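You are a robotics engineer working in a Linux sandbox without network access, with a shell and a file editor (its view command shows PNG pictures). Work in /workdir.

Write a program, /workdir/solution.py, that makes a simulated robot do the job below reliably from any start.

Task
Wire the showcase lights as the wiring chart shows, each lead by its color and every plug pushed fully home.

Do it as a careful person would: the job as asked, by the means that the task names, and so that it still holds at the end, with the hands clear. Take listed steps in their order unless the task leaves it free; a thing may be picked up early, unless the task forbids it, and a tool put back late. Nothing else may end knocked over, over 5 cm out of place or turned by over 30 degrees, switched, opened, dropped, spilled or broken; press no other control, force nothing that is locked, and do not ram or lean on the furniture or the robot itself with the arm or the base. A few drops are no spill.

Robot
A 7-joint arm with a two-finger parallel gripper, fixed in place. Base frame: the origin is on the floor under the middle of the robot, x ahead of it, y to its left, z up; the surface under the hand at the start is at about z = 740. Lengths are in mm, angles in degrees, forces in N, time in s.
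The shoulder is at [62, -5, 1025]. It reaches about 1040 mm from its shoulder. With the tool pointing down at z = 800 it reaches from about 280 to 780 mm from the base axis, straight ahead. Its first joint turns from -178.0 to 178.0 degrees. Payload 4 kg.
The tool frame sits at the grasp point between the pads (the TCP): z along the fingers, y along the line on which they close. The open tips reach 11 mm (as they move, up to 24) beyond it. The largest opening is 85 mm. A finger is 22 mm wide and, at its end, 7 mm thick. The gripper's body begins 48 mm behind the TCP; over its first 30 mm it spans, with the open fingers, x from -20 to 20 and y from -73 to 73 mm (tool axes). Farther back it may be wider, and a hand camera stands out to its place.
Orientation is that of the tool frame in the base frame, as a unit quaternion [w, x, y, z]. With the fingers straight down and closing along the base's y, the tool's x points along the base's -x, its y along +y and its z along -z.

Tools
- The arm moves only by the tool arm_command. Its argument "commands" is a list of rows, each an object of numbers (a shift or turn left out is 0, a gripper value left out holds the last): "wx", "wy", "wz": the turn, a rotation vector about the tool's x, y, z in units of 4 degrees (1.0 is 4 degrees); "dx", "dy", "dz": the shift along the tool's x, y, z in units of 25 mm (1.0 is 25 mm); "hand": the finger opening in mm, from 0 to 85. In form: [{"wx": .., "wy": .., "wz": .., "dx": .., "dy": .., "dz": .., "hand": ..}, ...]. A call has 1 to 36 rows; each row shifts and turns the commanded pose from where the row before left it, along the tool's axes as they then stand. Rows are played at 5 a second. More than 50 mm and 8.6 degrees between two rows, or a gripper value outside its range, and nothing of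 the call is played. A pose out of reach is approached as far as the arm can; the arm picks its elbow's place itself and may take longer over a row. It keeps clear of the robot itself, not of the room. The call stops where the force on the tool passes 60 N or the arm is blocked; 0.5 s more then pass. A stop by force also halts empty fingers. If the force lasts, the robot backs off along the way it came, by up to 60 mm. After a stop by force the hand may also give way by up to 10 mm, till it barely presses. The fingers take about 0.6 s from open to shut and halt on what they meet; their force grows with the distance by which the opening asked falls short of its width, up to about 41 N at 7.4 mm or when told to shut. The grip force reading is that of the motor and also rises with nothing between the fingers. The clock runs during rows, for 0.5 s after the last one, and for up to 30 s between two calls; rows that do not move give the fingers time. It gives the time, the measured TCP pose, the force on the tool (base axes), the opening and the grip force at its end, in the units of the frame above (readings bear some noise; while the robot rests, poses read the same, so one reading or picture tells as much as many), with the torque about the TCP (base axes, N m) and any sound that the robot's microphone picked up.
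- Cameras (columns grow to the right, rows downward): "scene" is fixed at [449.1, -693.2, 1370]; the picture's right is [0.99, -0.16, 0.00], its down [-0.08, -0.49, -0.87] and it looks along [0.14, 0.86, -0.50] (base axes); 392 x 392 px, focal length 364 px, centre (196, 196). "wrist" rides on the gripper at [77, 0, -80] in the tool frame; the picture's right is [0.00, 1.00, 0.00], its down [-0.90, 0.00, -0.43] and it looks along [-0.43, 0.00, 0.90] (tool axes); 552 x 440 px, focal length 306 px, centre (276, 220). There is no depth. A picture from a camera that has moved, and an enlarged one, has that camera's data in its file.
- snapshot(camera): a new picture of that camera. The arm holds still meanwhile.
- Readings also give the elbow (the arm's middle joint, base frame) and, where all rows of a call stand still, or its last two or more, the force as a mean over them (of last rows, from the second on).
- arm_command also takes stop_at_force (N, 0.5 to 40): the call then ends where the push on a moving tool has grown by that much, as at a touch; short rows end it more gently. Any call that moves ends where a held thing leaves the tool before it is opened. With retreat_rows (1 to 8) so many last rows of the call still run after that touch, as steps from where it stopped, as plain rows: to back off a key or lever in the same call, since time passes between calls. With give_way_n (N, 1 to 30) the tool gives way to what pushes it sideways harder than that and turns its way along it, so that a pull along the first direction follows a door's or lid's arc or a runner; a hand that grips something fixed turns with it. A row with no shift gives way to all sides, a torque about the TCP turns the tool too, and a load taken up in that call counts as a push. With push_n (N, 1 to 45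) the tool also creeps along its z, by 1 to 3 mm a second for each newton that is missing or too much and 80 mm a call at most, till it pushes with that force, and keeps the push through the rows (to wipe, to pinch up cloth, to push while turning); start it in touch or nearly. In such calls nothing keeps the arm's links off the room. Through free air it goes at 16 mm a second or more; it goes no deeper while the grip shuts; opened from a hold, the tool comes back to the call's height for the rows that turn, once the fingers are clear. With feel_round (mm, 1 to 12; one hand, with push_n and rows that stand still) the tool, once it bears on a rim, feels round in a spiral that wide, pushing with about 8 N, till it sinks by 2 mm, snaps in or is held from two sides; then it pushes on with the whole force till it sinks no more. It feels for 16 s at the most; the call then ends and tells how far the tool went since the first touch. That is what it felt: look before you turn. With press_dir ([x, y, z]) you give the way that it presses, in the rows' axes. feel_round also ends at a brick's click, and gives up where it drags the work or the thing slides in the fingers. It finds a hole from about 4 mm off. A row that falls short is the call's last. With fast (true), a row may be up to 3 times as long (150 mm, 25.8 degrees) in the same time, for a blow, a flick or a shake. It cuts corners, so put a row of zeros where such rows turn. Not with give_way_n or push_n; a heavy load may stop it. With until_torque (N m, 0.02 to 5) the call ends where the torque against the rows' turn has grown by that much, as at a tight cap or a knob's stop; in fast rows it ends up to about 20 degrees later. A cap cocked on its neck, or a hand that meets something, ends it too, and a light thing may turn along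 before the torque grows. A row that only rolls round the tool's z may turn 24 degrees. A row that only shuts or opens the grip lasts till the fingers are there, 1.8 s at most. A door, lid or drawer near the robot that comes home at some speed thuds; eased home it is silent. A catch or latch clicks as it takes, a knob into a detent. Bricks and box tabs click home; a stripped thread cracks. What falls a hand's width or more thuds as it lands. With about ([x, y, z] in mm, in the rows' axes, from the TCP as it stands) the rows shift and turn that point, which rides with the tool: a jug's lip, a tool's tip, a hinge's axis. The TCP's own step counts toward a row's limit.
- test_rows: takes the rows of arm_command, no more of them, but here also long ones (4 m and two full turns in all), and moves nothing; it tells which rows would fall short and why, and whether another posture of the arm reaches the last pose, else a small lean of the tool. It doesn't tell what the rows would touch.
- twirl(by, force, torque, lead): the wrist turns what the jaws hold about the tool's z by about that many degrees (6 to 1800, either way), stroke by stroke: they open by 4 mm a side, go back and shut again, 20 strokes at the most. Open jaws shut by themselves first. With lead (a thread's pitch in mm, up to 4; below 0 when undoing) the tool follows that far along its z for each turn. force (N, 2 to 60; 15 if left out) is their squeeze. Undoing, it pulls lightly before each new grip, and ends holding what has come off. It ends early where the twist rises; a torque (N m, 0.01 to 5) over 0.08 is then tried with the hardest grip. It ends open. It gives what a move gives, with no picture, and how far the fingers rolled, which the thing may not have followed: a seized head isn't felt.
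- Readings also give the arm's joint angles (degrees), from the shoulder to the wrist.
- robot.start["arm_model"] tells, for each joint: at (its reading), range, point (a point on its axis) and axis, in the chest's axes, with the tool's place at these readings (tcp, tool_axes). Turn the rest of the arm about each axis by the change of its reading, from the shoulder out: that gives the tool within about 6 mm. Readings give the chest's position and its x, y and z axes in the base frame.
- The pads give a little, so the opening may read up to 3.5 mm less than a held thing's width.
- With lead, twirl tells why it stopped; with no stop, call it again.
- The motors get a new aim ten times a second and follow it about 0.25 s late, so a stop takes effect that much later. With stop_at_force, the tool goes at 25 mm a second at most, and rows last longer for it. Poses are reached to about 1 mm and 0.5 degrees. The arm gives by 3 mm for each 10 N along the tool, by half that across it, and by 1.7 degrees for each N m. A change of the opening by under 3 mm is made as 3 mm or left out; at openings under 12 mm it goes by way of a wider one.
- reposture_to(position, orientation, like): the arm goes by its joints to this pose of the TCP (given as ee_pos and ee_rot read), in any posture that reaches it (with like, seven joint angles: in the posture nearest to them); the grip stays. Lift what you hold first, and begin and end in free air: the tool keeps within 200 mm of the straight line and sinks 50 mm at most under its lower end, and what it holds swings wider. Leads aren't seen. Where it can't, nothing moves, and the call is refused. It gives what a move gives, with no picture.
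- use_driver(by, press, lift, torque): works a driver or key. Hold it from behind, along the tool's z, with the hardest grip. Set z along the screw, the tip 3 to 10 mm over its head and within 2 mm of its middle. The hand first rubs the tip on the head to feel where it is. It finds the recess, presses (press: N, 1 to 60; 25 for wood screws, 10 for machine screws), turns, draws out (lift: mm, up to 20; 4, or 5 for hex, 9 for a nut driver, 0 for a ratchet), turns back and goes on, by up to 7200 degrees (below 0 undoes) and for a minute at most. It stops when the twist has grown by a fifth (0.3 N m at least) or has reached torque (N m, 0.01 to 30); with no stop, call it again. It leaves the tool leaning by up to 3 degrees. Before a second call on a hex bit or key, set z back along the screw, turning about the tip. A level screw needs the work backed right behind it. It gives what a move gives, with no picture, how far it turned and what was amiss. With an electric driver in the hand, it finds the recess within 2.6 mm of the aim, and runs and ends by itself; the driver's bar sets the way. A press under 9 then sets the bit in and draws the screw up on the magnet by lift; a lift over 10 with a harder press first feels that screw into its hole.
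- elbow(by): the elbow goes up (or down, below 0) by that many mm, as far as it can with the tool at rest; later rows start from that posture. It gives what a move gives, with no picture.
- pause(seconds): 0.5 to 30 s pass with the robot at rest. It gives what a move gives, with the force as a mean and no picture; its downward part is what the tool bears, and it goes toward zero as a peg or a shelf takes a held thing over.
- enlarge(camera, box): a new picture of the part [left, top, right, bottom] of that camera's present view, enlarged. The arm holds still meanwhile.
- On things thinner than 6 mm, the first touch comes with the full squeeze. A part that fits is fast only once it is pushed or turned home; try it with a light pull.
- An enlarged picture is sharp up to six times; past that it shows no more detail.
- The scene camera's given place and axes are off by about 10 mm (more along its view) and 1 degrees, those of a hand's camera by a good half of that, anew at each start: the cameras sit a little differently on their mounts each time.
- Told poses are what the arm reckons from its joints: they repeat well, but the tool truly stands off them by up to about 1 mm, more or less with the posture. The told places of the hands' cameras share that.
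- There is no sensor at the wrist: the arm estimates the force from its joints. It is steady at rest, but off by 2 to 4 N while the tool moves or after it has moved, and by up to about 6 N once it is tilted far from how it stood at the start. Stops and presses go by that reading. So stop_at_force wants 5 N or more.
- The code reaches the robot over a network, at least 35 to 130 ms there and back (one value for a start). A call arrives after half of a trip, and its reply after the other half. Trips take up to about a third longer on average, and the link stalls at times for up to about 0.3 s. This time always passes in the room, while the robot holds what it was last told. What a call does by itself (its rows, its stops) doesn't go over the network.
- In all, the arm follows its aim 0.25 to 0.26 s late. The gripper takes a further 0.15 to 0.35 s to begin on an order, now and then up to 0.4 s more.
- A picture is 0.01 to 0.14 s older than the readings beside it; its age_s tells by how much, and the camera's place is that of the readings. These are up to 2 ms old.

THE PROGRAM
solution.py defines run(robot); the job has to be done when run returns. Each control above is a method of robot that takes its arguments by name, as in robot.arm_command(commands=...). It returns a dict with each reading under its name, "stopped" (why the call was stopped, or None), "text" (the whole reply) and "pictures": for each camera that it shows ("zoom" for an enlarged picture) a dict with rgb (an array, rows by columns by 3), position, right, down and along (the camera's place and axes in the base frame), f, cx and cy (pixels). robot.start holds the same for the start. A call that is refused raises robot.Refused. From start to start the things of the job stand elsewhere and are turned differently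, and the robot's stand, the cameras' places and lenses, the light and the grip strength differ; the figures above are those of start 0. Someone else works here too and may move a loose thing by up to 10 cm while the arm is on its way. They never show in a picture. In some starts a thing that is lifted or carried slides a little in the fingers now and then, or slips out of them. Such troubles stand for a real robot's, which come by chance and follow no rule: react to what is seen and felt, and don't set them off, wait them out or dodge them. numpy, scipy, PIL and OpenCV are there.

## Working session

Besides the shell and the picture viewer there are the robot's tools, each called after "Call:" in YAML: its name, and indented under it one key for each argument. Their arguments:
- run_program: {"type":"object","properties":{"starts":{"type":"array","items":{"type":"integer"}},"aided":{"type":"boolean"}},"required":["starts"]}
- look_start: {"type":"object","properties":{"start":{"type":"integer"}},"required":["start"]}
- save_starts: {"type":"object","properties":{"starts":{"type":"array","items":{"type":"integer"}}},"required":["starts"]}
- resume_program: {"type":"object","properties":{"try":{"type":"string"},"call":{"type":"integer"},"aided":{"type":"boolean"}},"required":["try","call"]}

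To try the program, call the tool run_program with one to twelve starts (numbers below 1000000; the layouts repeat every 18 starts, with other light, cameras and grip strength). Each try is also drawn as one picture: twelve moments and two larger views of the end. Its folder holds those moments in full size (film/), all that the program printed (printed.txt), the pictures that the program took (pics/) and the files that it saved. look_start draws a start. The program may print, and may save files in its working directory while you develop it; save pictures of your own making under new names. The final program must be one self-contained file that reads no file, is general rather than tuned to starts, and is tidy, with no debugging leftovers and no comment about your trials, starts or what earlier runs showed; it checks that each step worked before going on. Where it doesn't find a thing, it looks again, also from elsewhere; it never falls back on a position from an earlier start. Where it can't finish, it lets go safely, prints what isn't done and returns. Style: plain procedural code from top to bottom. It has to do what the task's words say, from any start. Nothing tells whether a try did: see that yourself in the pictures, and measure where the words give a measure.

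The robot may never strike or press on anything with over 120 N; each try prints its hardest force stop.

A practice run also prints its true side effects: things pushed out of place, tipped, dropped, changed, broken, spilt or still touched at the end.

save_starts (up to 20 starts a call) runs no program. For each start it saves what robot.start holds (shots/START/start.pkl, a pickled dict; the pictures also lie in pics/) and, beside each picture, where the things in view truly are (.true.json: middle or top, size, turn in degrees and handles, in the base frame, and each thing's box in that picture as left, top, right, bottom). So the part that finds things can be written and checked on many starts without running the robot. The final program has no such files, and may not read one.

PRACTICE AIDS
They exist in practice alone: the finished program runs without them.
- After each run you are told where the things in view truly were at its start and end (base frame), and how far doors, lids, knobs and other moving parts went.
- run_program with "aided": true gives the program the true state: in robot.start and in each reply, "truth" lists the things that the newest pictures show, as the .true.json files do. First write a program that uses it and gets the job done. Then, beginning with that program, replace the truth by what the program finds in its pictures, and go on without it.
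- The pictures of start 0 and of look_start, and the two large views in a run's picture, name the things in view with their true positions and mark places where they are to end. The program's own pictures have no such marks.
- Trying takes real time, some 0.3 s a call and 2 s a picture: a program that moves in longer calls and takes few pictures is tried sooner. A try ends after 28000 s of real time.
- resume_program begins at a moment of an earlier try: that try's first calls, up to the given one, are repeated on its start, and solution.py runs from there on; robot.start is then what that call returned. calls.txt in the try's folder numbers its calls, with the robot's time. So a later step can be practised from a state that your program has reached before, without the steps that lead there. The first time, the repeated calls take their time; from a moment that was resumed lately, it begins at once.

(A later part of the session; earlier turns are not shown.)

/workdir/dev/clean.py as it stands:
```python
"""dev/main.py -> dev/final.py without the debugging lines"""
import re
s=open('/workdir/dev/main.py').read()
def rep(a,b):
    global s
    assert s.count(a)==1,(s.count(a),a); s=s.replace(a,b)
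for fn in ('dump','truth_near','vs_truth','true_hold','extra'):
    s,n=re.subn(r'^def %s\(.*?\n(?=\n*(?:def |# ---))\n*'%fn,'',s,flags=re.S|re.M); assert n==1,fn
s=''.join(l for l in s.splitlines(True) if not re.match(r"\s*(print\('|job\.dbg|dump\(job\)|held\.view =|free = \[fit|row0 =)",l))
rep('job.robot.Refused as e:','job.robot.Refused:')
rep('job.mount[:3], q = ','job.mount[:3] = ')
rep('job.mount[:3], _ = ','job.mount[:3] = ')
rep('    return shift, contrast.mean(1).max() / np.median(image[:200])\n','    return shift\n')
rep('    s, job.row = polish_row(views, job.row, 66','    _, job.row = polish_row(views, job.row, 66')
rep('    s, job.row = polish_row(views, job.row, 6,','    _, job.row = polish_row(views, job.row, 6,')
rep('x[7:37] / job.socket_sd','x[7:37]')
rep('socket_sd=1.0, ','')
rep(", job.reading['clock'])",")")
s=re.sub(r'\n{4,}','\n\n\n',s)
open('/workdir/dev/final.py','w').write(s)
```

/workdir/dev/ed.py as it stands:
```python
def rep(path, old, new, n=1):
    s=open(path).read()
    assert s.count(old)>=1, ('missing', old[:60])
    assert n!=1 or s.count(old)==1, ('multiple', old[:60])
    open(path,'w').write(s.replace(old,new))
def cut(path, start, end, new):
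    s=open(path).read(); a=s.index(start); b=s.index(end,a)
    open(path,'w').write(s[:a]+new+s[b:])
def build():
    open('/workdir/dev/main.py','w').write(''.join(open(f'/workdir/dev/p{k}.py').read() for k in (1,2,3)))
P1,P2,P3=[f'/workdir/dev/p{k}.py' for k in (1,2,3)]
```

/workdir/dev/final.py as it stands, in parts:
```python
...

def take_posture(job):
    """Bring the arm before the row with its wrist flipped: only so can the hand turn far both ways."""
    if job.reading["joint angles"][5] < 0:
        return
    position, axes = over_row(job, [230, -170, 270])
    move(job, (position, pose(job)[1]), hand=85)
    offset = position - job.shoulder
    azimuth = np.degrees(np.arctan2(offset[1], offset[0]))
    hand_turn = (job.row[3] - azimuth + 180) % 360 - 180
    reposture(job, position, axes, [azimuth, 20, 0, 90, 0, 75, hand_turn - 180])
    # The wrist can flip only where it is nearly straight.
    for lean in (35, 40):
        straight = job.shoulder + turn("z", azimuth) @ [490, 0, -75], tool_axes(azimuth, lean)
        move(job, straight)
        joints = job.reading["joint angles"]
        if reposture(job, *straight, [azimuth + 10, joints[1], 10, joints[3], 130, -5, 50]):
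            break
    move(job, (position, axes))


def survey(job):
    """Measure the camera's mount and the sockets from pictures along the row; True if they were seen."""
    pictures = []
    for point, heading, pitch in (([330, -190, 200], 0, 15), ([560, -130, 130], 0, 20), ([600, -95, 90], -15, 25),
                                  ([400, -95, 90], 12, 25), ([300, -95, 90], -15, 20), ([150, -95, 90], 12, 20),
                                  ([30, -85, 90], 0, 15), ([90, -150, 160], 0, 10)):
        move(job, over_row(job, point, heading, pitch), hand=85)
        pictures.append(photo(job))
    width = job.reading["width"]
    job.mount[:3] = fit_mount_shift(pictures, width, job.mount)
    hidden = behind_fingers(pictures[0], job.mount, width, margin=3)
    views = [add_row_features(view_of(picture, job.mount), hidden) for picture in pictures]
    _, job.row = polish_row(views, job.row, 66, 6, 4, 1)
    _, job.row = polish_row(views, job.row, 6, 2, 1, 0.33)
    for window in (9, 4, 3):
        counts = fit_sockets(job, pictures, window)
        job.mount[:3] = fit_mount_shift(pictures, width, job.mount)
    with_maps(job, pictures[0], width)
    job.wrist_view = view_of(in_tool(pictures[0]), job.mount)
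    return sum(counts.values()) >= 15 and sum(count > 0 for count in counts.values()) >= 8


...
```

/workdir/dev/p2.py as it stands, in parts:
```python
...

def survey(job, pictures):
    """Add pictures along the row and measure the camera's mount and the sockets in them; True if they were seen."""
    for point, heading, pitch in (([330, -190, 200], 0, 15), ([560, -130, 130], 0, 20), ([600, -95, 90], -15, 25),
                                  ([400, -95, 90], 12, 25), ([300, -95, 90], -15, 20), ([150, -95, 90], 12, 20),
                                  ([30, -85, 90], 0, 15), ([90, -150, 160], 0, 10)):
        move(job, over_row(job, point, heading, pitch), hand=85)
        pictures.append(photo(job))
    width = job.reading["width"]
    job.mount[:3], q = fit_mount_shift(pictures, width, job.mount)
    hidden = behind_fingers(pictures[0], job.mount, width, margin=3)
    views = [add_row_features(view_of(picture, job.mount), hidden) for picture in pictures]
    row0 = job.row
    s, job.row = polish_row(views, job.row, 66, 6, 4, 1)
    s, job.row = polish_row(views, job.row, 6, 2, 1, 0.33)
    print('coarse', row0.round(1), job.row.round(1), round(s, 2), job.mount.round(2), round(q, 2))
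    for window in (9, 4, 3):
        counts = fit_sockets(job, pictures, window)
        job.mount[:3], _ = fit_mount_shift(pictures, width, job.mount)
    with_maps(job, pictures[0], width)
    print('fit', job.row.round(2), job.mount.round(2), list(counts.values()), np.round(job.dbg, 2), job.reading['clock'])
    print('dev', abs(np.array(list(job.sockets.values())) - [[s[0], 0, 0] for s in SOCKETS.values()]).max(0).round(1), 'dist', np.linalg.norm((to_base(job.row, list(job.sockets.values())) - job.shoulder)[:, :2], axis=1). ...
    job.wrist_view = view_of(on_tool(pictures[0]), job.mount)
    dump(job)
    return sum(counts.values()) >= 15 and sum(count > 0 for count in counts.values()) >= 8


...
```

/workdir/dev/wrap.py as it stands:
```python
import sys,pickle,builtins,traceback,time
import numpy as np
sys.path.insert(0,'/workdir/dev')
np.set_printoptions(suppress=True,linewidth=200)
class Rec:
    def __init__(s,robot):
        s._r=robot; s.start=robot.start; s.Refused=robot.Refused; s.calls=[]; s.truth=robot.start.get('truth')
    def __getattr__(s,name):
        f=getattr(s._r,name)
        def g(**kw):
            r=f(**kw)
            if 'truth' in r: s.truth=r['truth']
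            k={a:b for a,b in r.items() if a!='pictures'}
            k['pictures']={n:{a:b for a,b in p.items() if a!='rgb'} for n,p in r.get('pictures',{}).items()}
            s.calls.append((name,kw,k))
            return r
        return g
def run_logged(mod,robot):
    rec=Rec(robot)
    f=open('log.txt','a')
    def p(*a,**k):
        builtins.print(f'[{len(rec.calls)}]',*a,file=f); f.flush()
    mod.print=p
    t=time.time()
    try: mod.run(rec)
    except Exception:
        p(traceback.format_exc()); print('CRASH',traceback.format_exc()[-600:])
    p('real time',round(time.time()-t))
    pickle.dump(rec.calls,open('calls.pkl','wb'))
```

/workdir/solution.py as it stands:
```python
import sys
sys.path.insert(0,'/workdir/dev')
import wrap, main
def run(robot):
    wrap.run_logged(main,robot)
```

Call:
run_program:
  starts: [3013,3012,1011,3015,212,14]
  aided: true

```text
start 3013: the program ran to its end; ended at 438 s after 226 calls; force stops 0; side effects: none; picture: runs/034_start3013/film.png
truly, at the start (base frame, mm): red lead middle [473.0, 124.0, 744.0]; red plug middle [521.0, 217.0, 746.0], turned -45.0 degrees; red plug middle [566.0, 172.0, 746.0], turned -45.0 degrees; blue lead middle [552.0, 31.0, 744.0]; blue plug middle [609.0, 118.0, 746.0], turned -51.0 degrees; blue plug middle [650.0, 68.0, 746.0], turned -51.0 degrees; yellow lead middle [635.0, 67.0, 744.0]; yellow plug middle [728.0, 115.0, 746.0], turned -81.0 degrees; yellow plug middle [738.0, 52.0, 746.0], turned -81.0 degrees; green lead middle [653.0, -131.0, 743.0]; green plug middle [743.0, -80.0, 746.0], turned -78.0 degrees; green plug middle [756.0, -142.0, 746.0], turned -78.0 degrees; sensor lead middle [360.0, 285.0, 743.0]; black plug middle [499.0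, 302.0, 746.0], turned -49.0 degrees
truly, at the end (base frame, mm): red lead middle [459.0, 292.0, 758.0]; red plug middle [486.0, 401.0, 771.0], turned -45.0 degrees; red plug middle [564.0, 324.0, 771.0], turned -45.0 degrees; blue lead middle [603.0, 148.0, 757.0]; blue plug middle [635.0, 253.0, 771.0], turned -45.0 degrees; blue plug middle [708.0, 179.0, 771.0], turned -45.0 degrees; yellow lead middle [749.0, 18.0, 756.0]; yellow plug middle [740.0, 148.0, 771.0], turned -45.0 degrees; yellow plug middle [879.0, 9.0, 771.0], turned -45.0 degrees; green lead middle [819.0, -48.0, 761.0]; green plug middle [802.0, 86.0, 771.0], turned -45.0 degrees; green plug middle [953.0, -65.0, 771.0], turned -45.0 degrees; sensor lead middle [429.0, 284.0, 750.0]; black plug middle [601.0, 290.0, 771.0], turned -45.0 degrees

start 3012: the program ran to its end; ended at 470 s after 243 calls; force stops 0; side effects: none; picture: runs/034_start3012/film.png
truly, at the start (base frame, mm): red lead middle [487.0, 236.0, 743.0]; red plug middle [511.0, 315.0, 746.0], turned -11.0 degrees; red plug middle [574.0, 303.0, 746.0], turned -11.0 degrees; blue lead middle [480.0, 88.0, 744.0]; blue plug middle [487.0, 192.0, 746.0], turned -22.0 degrees; blue plug middle [546.0, 168.0, 746.0], turned -22.0 degrees; yellow lead middle [603.0, 107.0, 744.0]; yellow plug middle [603.0, 211.0, 746.0], turned -17.0 degrees; yellow plug middle [664.0, 192.0, 746.0], turned -17.0 degrees; green lead middle [625.0, -106.0, 744.0]; green plug middle [650.0, -6.0, 746.0], turned -32.0 degrees; green plug middle [704.0, -40.0, 746.0], turned -32.0 degrees; sensor lead middle [283.0, 353.0, 743.0]; black plug middle [415.0, 367.0, 746.0], turned -48.0 degrees
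truly, at the end (base frame, mm): red lead middle [373.0, 391.0, 757.0]; red plug middle [416.0, 472.0, 771.0], turned -45.0 degrees; red plug middle [493.0, 394.0, 771.0], turned -45.0 degrees; blue lead middle [533.0, 219.0, 757.0]; blue plug middle [564.0, 324.0, 771.0], turned -45.0 degrees; blue plug middle [638.0, 250.0, 771.0], turned -45.0 degrees; yellow lead middle [678.0, 88.0, 757.0]; yellow plug middle [669.0, 219.0, 771.0], turned -45.0 degrees; yellow plug middle [808.0, 80.0, 771.0], turned -45.0 degrees; green lead middle [748.0, 23.0, 760.0]; green plug middle [731.0, 157.0, 771.0], turned -45.0 degrees; green plug middle [882.0, 5.0, 771.0], turned -45.0 degrees; sensor lead middle [361.0, 352.0, 749.0]; black plug middle [530.0, 361.0, 771.0], turned -45.0 degrees; wiring chart middle [702.0, 519.0, 873.0], turned -39.0 degrees

start 1011: the program ran to its end; ended at 415 s after 218 calls; force stops 0; side effects: none; picture: runs/034_start1011/film.png
truly, at the start (base frame, mm): red lead middle [290.0, 202.0, 744.0]; red plug middle [341.0, 293.0, 746.0], turned -48.0 degrees; red plug middle [385.0, 245.0, 746.0], turned -48.0 degrees; blue lead middle [410.0, 191.0, 744.0]; blue plug middle [438.0, 291.0, 746.0], turned -33.0 degrees; blue plug middle [491.0, 256.0, 746.0], turned -33.0 degrees; yellow lead middle [463.0, 99.0, 744.0]; yellow plug middle [559.0, 141.0, 746.0], turned -84.0 degrees; yellow plug middle [566.0, 78.0, 746.0], turned -84.0 degrees; green lead middle [514.0, -74.0, 743.0]; green plug middle [602.0, -19.0, 746.0], turned -76.0 degrees; green plug middle [618.0, -81.0, 746.0], turned -76.0 degrees; sensor lead middle [207.0, 349.0, 743.0]; black plug middle [336.0, 357.0, 746.0], turned -46.0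 degrees; wiring chart middle [609.0, 536.0, 873.0], turned -39.0 degrees
truly, at the end (base frame, mm): red lead middle [318.0, 363.0, 758.0]; red plug middle [345.0, 472.0, 771.0], turned -45.0 degrees; red plug middle [423.0, 394.0, 771.0], turned -45.0 degrees; blue lead middle [462.0, 219.0, 757.0]; blue plug middle [493.0, 324.0, 771.0], turned -45.0 degrees; blue plug middle [567.0, 250.0, 771.0], turned -45.0 degrees; yellow lead middle [607.0, 88.0, 756.0]; yellow plug middle [598.0, 219.0, 771.0], turned -45.0 degrees; yellow plug middle [737.0, 80.0, 771.0], turned -45.0 degrees; green lead middle [679.0, 22.0, 759.0]; green plug middle [660.0, 157.0, 771.0], turned -45.0 degrees; green plug middle [812.0, 5.0, 771.0], turned -45.0 degrees; sensor lead middle [289.0, 353.0, 750.0]; black plug middle [460.0, 361.0, 771.0], turned -45.0 degrees; wiring chart middle [609.0, 536.0, 873.0], turned -39.0 degrees

start 3015: the program ran to its end; ended at 488 s after 244 calls; force stops 0; side effects: none; picture: runs/034_start3015/film.png
truly, at the start (base frame, mm): red lead middle [286.0, 393.0, 744.0]; red plug middle [216.0, 471.0, 746.0], turned 24.0 degrees; red plug middle [274.0, 497.0, 746.0], turned 24.0 degrees; blue lead middle [301.0, 257.0, 743.0]; blue plug middle [237.0, 340.0, 746.0], turned 20.0 degrees; blue plug middle [297.0, 362.0, 746.0], turned 20.0 degrees; yellow lead middle [400.0, 374.0, 744.0]; yellow plug middle [422.0, 476.0, 746.0], turned -30.0 degrees; yellow plug middle [477.0, 444.0, 746.0], turned -30.0 degrees; green lead middle [589.0, 346.0, 744.0]; green plug middle [624.0, 444.0, 746.0], turned -38.0 degrees; green plug middle [675.0, 405.0, 746.0], turned -38.0 degrees; sensor lead middle [51.0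, 362.0, 743.0]; black plug middle [125.0, 479.0, 746.0], turned -5.0 degrees
truly, at the end (base frame, mm): red lead middle [118.0, 431.0, 757.0]; red plug middle [60.0, 528.0, 771.0], turned 0.0 degrees; red plug middle [170.0, 528.0, 771.0], turned 0.0 degrees; blue lead middle [322.0, 431.0, 756.0]; blue plug middle [270.0, 528.0, 771.0], turned 0.0 degrees; blue plug middle [374.0, 527.0, 771.0], turned 0.0 degrees; yellow lead middle [517.0, 441.0, 757.0]; yellow plug middle [418.0, 527.0, 771.0], turned 0.0 degrees; yellow plug middle [615.0, 527.0, 771.0], turned 0.0 degrees; green lead middle [614.0, 446.0, 756.0]; green plug middle [506.0, 527.0, 771.0], turned 0.0 degrees; green plug middle [720.0, 527.0, 771.0], turned 0.0 degrees; sensor lead middle [104.0, 404.0, 750.0]; black plug middle [220.0, 530.0, 771.0], turned 0.0 degrees; wiring chart middle [298.0, 756.0, 873.0], turned 3.0 degrees

start 212: the program ran to its end; ended at 449 s after 240 calls; force stops 0; side effects: none; picture: runs/034_start212/film.png
truly, at the start (base frame, mm): red lead middle [408.0, 247.0, 744.0]; red plug middle [485.0, 318.0, 746.0], turned -65.0 degrees; red plug middle [512.0, 260.0, 746.0], turned -65.0 degrees; blue lead middle [468.0, 89.0, 744.0]; blue plug middle [549.0, 154.0, 746.0], turned -69.0 degrees; blue plug middle [572.0, 95.0, 746.0], turned -69.0 degrees; yellow lead middle [557.0, -47.0, 744.0]; yellow plug middle [607.0, 45.0, 746.0], turned -46.0 degrees; yellow plug middle [651.0, -1.0, 746.0], turned -46.0 degrees; green lead middle [664.0, -12.0, 744.0]; green plug middle [749.0, 48.0, 746.0], turned -73.0 degrees; green plug middle [768.0, -14.0, 746.0], turned -73.0 degrees; sensor lead middle [288.0, 296.0, 743.0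]; black plug middle [410.0, 343.0, 746.0], turned -44.0 degrees
truly, at the end (base frame, mm): red lead middle [389.0, 292.0, 757.0]; red plug middle [416.0, 401.0, 771.0], turned -45.0 degrees; red plug middle [493.0, 324.0, 771.0], turned -45.0 degrees; blue lead middle [532.0, 148.0, 756.0]; blue plug middle [564.0, 253.0, 771.0], turned -45.0 degrees; blue plug middle [638.0, 179.0, 771.0], turned -45.0 degrees; yellow lead middle [680.0, 16.0, 756.0]; yellow plug middle [669.0, 148.0, 771.0], turned -44.0 degrees; yellow plug middle [808.0, 9.0, 771.0], turned -45.0 degrees; green lead middle [747.0, -42.0, 756.0]; green plug middle [731.0, 86.0, 770.0], turned -45.0 degrees; green plug middle [882.0, -65.0, 771.0], turned -45.0 degrees; sensor lead middle [359.0, 283.0, 749.0]; black plug middle [530.0, 290.0, 771.0], turned -45.0 degrees; wiring chart middle [742.0, 376.0, 873.0], turned -40.0 degrees

start 14: the program ran to its end; ended at 447 s after 240 calls; force stops 0; side effects: none; picture: runs/034_start14/film.png
truly, at the start (base frame, mm): red lead middle [408.0, 247.0, 744.0]; red plug middle [485.0, 318.0, 746.0], turned -65.0 degrees; red plug middle [512.0, 260.0, 746.0], turned -65.0 degrees; blue lead middle [468.0, 89.0, 744.0]; blue plug middle [549.0, 154.0, 746.0], turned -69.0 degrees; blue plug middle [572.0, 95.0, 746.0], turned -69.0 degrees; yellow lead middle [557.0, -47.0, 744.0]; yellow plug middle [607.0, 45.0, 746.0], turned -46.0 degrees; yellow plug middle [651.0, -1.0, 746.0], turned -46.0 degrees; green lead middle [664.0, -12.0, 744.0]; green plug middle [749.0, 48.0, 746.0], turned -73.0 degrees; green plug middle [768.0, -14.0, 746.0], turned -73.0 degrees; sensor lead middle [288.0, 296.0, 743.0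]; black plug middle [410.0, 343.0, 746.0], turned -44.0 degrees; wiring chart middle [742.0, 376.0, 873.0], turned -40.0 degrees
truly, at the end (base frame, mm): red lead middle [389.0, 292.0, 757.0]; red plug middle [416.0, 401.0, 771.0], turned -45.0 degrees; red plug middle [493.0, 324.0, 771.0], turned -45.0 degrees; blue lead middle [532.0, 148.0, 757.0]; blue plug middle [564.0, 253.0, 771.0], turned -45.0 degrees; blue plug middle [638.0, 179.0, 771.0], turned -45.0 degrees; yellow lead middle [680.0, 16.0, 756.0]; yellow plug middle [669.0, 148.0, 771.0], turned -44.0 degrees; yellow plug middle [808.0, 9.0, 771.0], turned -45.0 degrees; green lead middle [747.0, -42.0, 757.0]; green plug middle [731.0, 86.0, 771.0], turned -45.0 degrees; green plug middle [882.0, -65.0, 771.0], turned -45.0 degrees; sensor lead middle [359.0, 283.0, 749.0]; black plug middle [530.0, 290.0, 771.0], turned -45.0 degrees; wiring chart middle [742.0, 376.0, 873.0], turned -40.0 degrees
```

```bash
cd /workdir; cp dev/final_v031.py solution.py; python3 dev/sm.py 034; grep -hE "\] fit " runs/034*/log.txt | cut -c1-200; grep -h "real time" runs/034*/log.txt; python3 dev/t27.py 034; for d in runs/034*; do echo $d $(grep -h " seated " $d/log.txt | sed -E 's/.*\] seated [a-zA-Z ]+\[ *(-?[0-9.]+).*/\1/' | tr '\n' ' '); done; grep -h drift runs/034*/log.txt
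```

```text
# runs/034_start14
[43] hover red [108.6 -22.7 -25.8] -20 lean 0 0 share 0.72 covered False crowded False fits False ('err', [1.0, 0.1, -0.7], 0, 'tilt', 90, 'z', 746.0)
[43] slide red [109. -23. -26.] [109. -33. -26.]
[45] on plug [-0.4  0.8  5.5] [1.8, 1.4, 1.8] stopped in row 6: the force on the tool changed by as much as was asked; the commanded pose now lies on the row's line, as far along as the tool got
[46] slid [108.1 -29.5   5.4] [3.4, 5.8, 5.5] []
[139] park green for yellow [544. -56.] -30 riding False gap 5 cost 72.0 (array([508., -68.]), -21)
[211] held [-4.3 -0.  23.6] 2.78 28 0.68 False ('true centre', [-1.6, 0.2, 20.8], 'tilt', 90, 'dyaw', 0)
[238] drift [np.float64(0.4), np.float64(-0.35), np.float64(-0.4), np.float64(0.23), np.float64(0.74), np.float64(0.57), np.float64(0.13), np.float64(-0.38), np.float64(-0.13)]
[238] amiss []
# runs/034_start212
[43] hover red [107.  -22.9 -25.8] -20 lean 0 0 share 0.83 covered False crowded False fits False ('err', [2.2, 0.5, 1.3], 0, 'tilt', 90, 'z', 746.0)
[43] slide red [107. -23. -26.] [107. -33. -26.]
[45] on plug [0.9 0.1 4.6] [0.0, -1.4, 0.4] stopped in row 6: the force on the tool changed by as much as was asked; the commanded pose now lies on the row's line, as far along as the tool got
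[46] slid [107.9 -28.1   4.3] [3.0, 2.0, 6.7] []
[139] park green for yellow [544. -55.] -30 riding False gap 5 cost 72.0 (array([508., -67.]), -21)
[238] drift [np.float64(-0.24), np.float64(-0.78), np.float64(-0.22), np.float64(-0.36), np.float64(-0.42), np.float64(0.35), np.float64(0.24), np.float64(0.27), np.float64(-0.31)]
[238] amiss []
# runs/034_start1011
[181] seated puck light IN [-0.52 -1.13  0.    3.67 -0.    1.91] 66 0.78 top 117 ('err', [0.7, 3.0, 2.3], 0, 'tilt', 91, 'z', 771.0)
[216] seated puck light IN [-0.8  -1.05  0.    3.61 -0.    1.76] 67 0.79 top 117 ('err', [0.7, 3.0, 2.3], 0, 'tilt', 91, 'z', 771.0)
[216] drift [np.float64(0.12), np.float64(-0.07), np.float64(-0.08), np.float64(-0.06), np.float64(0.02), np.float64(-0.29), np.float64(0.31), np.float64(-0.27), np.float64(-0.18)]
[216] amiss []
# runs/034_start3012
[75] park yellow for blue [316. -65.] 30 riding False gap 3 cost 61.0 (array([268., -65.]), 42)
[128] hover black [ 74.1 -89.9 -25.8] -3 lean 0 0 share 0.49 covered True crowded True fits True ('err', [1.1, -0.3, 0.3], 1, 'tilt', 90, 'z', 746.0)
[130] drag black 32 [  72. -121.  -29.] -2 [  70. -176.  -29.] 1
[241] drift [np.float64(0.18), np.float64(-0.23), np.float64(-0.09), np.float64(-0.52), np.float64(0.04), np.float64(-0.29), np.float64(0.42), np.float64(0.15), np.float64(0.04)]
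[241] amiss []
# runs/034_start3013
[224] drift [np.float64(0.03), np.float64(0.17), np.float64(-0.32), np.float64(0.04), np.float64(-0.3), np.float64(0.37), np.float64(0.27), np.float64(0.04), np.float64(-0.36)]
[224] amiss []
# runs/034_start3015
[39] park blue for red [ 238. -179.] 20 riding True gap 142 cost 90.0 (array([ 286., -107.]), 8)
[143] park green for yellow [566. -95.] -40 riding False gap 17 cost 69.0 (array([506., -83.]), -25)
[242] drift [np.float64(0.1), np.float64(0.15), np.float64(-0.51), np.float64(-0.28), np.float64(-0.18), np.float64(-0.25), np.float64(0.43), np.float64(0.31), np.float64(-0.4)]
[242] amiss []
[21] fit [350.21 481.99 773.31  45.39] [-4.33  7.59 -1.38 -0.49  0.11 -0.37] [2, 3, 2, 0, 3, 3, 3, 2, 2, 1] [21.   21.    0.06  0.19] 53.4
[37] fit [350.8  481.63 773.57  45.36] [-3.92  7.42 -1.24 -0.59 -0.05 -0.29] [4, 5, 5, 2, 6, 7, 6, 4, 5, 3] [47.   47.    0.06  0.22] 75.8
[21] fit [425.42 411.3  771.    45.04] [ 4.    5.   -6.5   0.16 -0.31  0.45] [1, 2, 3, 2, 3, 3, 3, 2, 3, 2] [24.   24.    0.05  0.1 ] 52.1
[37] fit [425.25 411.37 771.06  45.04] [ 3.92  5.   -6.5   0.17 -0.27  0.42] [2, 4, 6, 4, 4, 6, 6, 5, 6, 4] [47.   47.    0.06  0.13] 73.7
[21] fit [427.67 411.3  773.34  44.86] [-3.    5.91 -0.12  0.51 -0.06 -0.34] [1, 2, 2, 2, 3, 4, 4, 2, 3, 1] [24.   24.    0.03  0.12] 54.5
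[37] fit [427.82 411.56 773.08  44.81] [-2.92  6.    0.    0.53 -0.07 -0.35] [3, 4, 5, 4, 6, 8, 7, 4, 6, 3] [50.   50.    0.05  0.14] 76.3
[21] fit [425.72 482.21 772.15  45.03] [ -6.    -1.41 -14.01  -0.11  -0.33   0.3 ] [1, 3, 4, 3, 3, 4, 4, 3, 4, 3] [32.   32.    0.05  0.1 ] 42.6
[37] fit [425.61 482.16 772.14  45.05] [ -6.08  -1.34 -14.13  -0.07  -0.31   0.29] [3, 6, 8, 6, 7, 8, 6, 6, 8, 6] [64.   64.    0.06  0.13] 66.0
[21] fit [495.83 411.43 772.52  44.98] [ 5.83  7.75  7.64 -0.51 -0.55  0.07] [2, 2, 3, 1, 3, 3, 3, 2, 2, 1] [22.   22.    0.03  0.08] 51.0
[37] fit [495.96 411.13 772.24  45.  ] [ 5.92  7.84  7.74 -0.46 -0.63  0.07] [4, 4, 6, 3, 6, 6, 6, 3, 4, 3] [45.   45.    0.05  0.11] 73.1
[21] fit [ 60.   541.49 772.35  90.03] [ 6.08  3.   10.5   0.16  0.14 -0.02] [1, 4, 5, 3, 3, 4, 3, 3, 3, 2] [31.   31.    0.04  0.13] 53.4
[37] fit [ 60.01 541.66 772.28  90.  ] [ 6.17  3.08 10.5   0.19  0.12 -0.  ] [2, 7, 9, 6, 6, 8, 7, 6, 6, 4] [61.   61.    0.06  0.14] 77.5
[218] real time 304
[240] real time 343
[240] real time 341
[243] real time 341
[226] real time 323
[244] real time 345
034_start1011 [ 76.86  -0.63 -81.22   0.16  -1.6   -1.1   20.4   -0.9  -24.2    5.2 ]
034_start14 [ 76.37   0.39 -81.2    0.3   -0.9    0.15  18.2   -4.7  -24.3    5.5 ]
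034_start212 [ 77.15   0.54 -81.28   0.44   0.45   0.65  20.05  -4.5  -23.2    6.2 ]
034_start3012 [ 76.49  -0.3  -79.58   0.28  -0.1   -0.2   19.15  -8.   -23.8    4.9 ]
034_start3013 [ 84.19   0.26 -77.93   0.3   -0.8   -0.2   19.7   -8.2  -23.9    6.4 ]
034_start3015 [ 77.1    0.72 -81.93   0.27  -0.4    0.    19.3   -5.3  -23.8    4.4 ]
[[ 1.    0.13  0.81  0.07 -0.13 -0.05  0.22 -0.5   0.03  0.62]
 [ 0.13  1.   -0.22  0.67  0.53  0.82 -0.36 -0.3   0.42  0.13]
 [ 0.81 -0.22  1.    0.02 -0.04 -0.12  0.05 -0.71 -0.03  0.52]]
[2.77 0.48 1.36 0.08 0.65 0.52 0.71 2.45 0.35 0.7 ] [ 78.03   0.16 -80.52   0.29  -0.56  -0.12  19.47  -5.27 -23.87   5.43]
runs/034_start1011 2.21 1.94 1.56 1.74 2.09 1.68 0.39 -0.52 1.01 2.32 1.88 2.11 1.48 1.67 1.39 0.83 0.69 -0.8
runs/034_start14 0.54 0.89 0.96 1.21 0.88 0.84 0.86 1.26 -0.05 0.94 0.54 1.62 1.44 0.56 1.41 0.87 0.99 -0.18
runs/034_start212 0.83 1.35 1.59 1.57 1.84 1.81 2.2 1.52 1.41 0.59 0.57 1.43 1.21 1.37 2.17 1.79 2.44 1.1
runs/034_start3012 0.8 1.16 1.39 1.67 1.61 1.61 1.55 1.02 0.45 0.98 0.93 1.65 1.15 1.3 1.98 1.17 1.32 0.49
runs/034_start3013 1.49 1.34 1.84 1.57 2.23 1.72 1.6 1.02 1.29 1.52 1.51 1.94 1.52 1.61 2.09 1.06 1.88 0.93
runs/034_start3015 0.92 1.05 1.6 1.6 1.92 1.63 1.06 0.9 1.57 1.01 1.19 1.74 1.31 1.08 1.38 1.17 1.49 1.21
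[216] drift [np.float64(0.12), np.float64(-0.07), np.float64(-0.08), np.float64(-0.06), np.float64(0.02), np.float64(-0.29), np.float64(0.31), np.float64(-0.27), np.float64(-0.18)]
[238] drift [np.float64(0.4), np.float64(-0.35), np.float64(-0.4), np.float64(0.23), np.float64(0.74), np.float64(0.57), np.float64(0.13), np.float64(-0.38), np.float64(-0.13)]
[238] drift [np.float64(-0.24), np.float64(-0.78), np.float64(-0.22), np.float64(-0.36), np.float64(-0.42), np.float64(0.35), np.float64(0.24), np.float64(0.27), np.float64(-0.31)]
[241] drift [np.float64(0.18), np.float64(-0.23), np.float64(-0.09), np.float64(-0.52), np.float64(0.04), np.float64(-0.29), np.float64(0.42), np.float64(0.15), np.float64(0.04)]
[224] drift [np.float64(0.03), np.float64(0.17), np.float64(-0.32), np.float64(0.04), np.float64(-0.3), np.float64(0.37), np.float64(0.27), np.float64(0.04), np.float64(-0.36)]
[242] drift [np.float64(0.1), np.float64(0.15), np.float64(-0.51), np.float64(-0.28), np.float64(-0.18), np.float64(-0.25), np.float64(0.43), np.float64(0.31), np.float64(-0.4)]
```

```bash
cd /workdir/dev; python3 - <<'E'
from ed import *
rep(P2,'''def survey(job, pictures):
    """Add pictures along the row and measure the camera's mount and the sockets in them; True if they were seen."""
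''','''def survey(job):
    """Measure the camera's mount and the sockets from pictures along the row; True if they were seen."""
    pictures = []
''')
rep(P2,'''            take_posture(job)
            # The first pass tells where to aim the second.
            pictures = []
            if survey(job, pictures) and survey(job, pictures):
                return True
''','''            take_posture(job)
            if survey(job):
                return True
''')
build()
E
python3 clean.py; diff final_v031.py final.py; cp final.py final_v035.py; cp final.py ../solution.py; python3 -m pyflakes final.py 2>&1 | head; awk 'length>120' final.py | wc -l
```

```text
51c51
< CAMERA_AT = np.array([77.0, 0.0, -81.7])
---
> CAMERA_AT = np.array([77.0, 0.0, -80.0])
85,88c85,88
< def in_tool(picture):
<     """The same wrist picture with its camera's pose given in the tool frame."""
<     right, down, along = CAMERA_AXES.T
<     return dict(picture, position=CAMERA_AT, right=right, down=down, along=along)
---
> def on_tool(picture, position=np.zeros(3), axes=np.eye(3)):
>     """A wrist picture with its camera placed by this pose of the tool; without one, in the tool frame."""
>     right, down, along = (axes @ CAMERA_AXES).T
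>     return dict(picture, position=position + axes @ CAMERA_AT, right=right, down=down, along=along)
157,158c157,163
< def photo(job):
<     return job.robot.snapshot(camera="wrist")["pictures"]["wrist"]
---
> def photo(job, box=None):
>     """A wrist picture, whole or enlarged."""
>     if box is None:
>         picture = job.robot.snapshot(camera="wrist")["pictures"]["wrist"]
>     else:
>         picture = job.robot.enlarge(camera="wrist", box=box)["pictures"]["zoom"]
>     return on_tool(picture, *pose(job))
257c262
<     view = view_of(in_tool(pictures[0]), np.r_[0, 0, 0, mount[3:]])
---
>     view = view_of(on_tool(pictures[0]), np.r_[0, 0, 0, mount[3:]])
262c267
<         shifts = shift + lattice(*[around(half, step)] * 3)
---
>         shifts = shift + lattice(*[around(half, step)] * 3) * [1, 1, 1.5]
273c278
<     view = view_of(in_tool(picture), mount)
---
>     view = view_of(on_tool(picture), mount)
373,374c378
<     picture = photo(job) if box is None else job.robot.enlarge(camera="wrist", box=box)["pictures"]["zoom"]
<     return with_maps(job, picture, job.reading["width"])
---
>     return with_maps(job, photo(job, box), job.reading["width"])
557c561
<     job.wrist_view = view_of(in_tool(pictures[0]), job.mount)
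---
>     job.wrist_view = view_of(on_tool(pictures[0]), job.mount)
723c727
<     return SimpleNamespace(**vars(view_of(in_tool(view.picture), job.mount)), maps=view.maps)
---
>     return SimpleNamespace(**vars(view_of(on_tool(view.picture), job.mount)), maps=view.maps)
python3.13: No module named pyflakes
0
```

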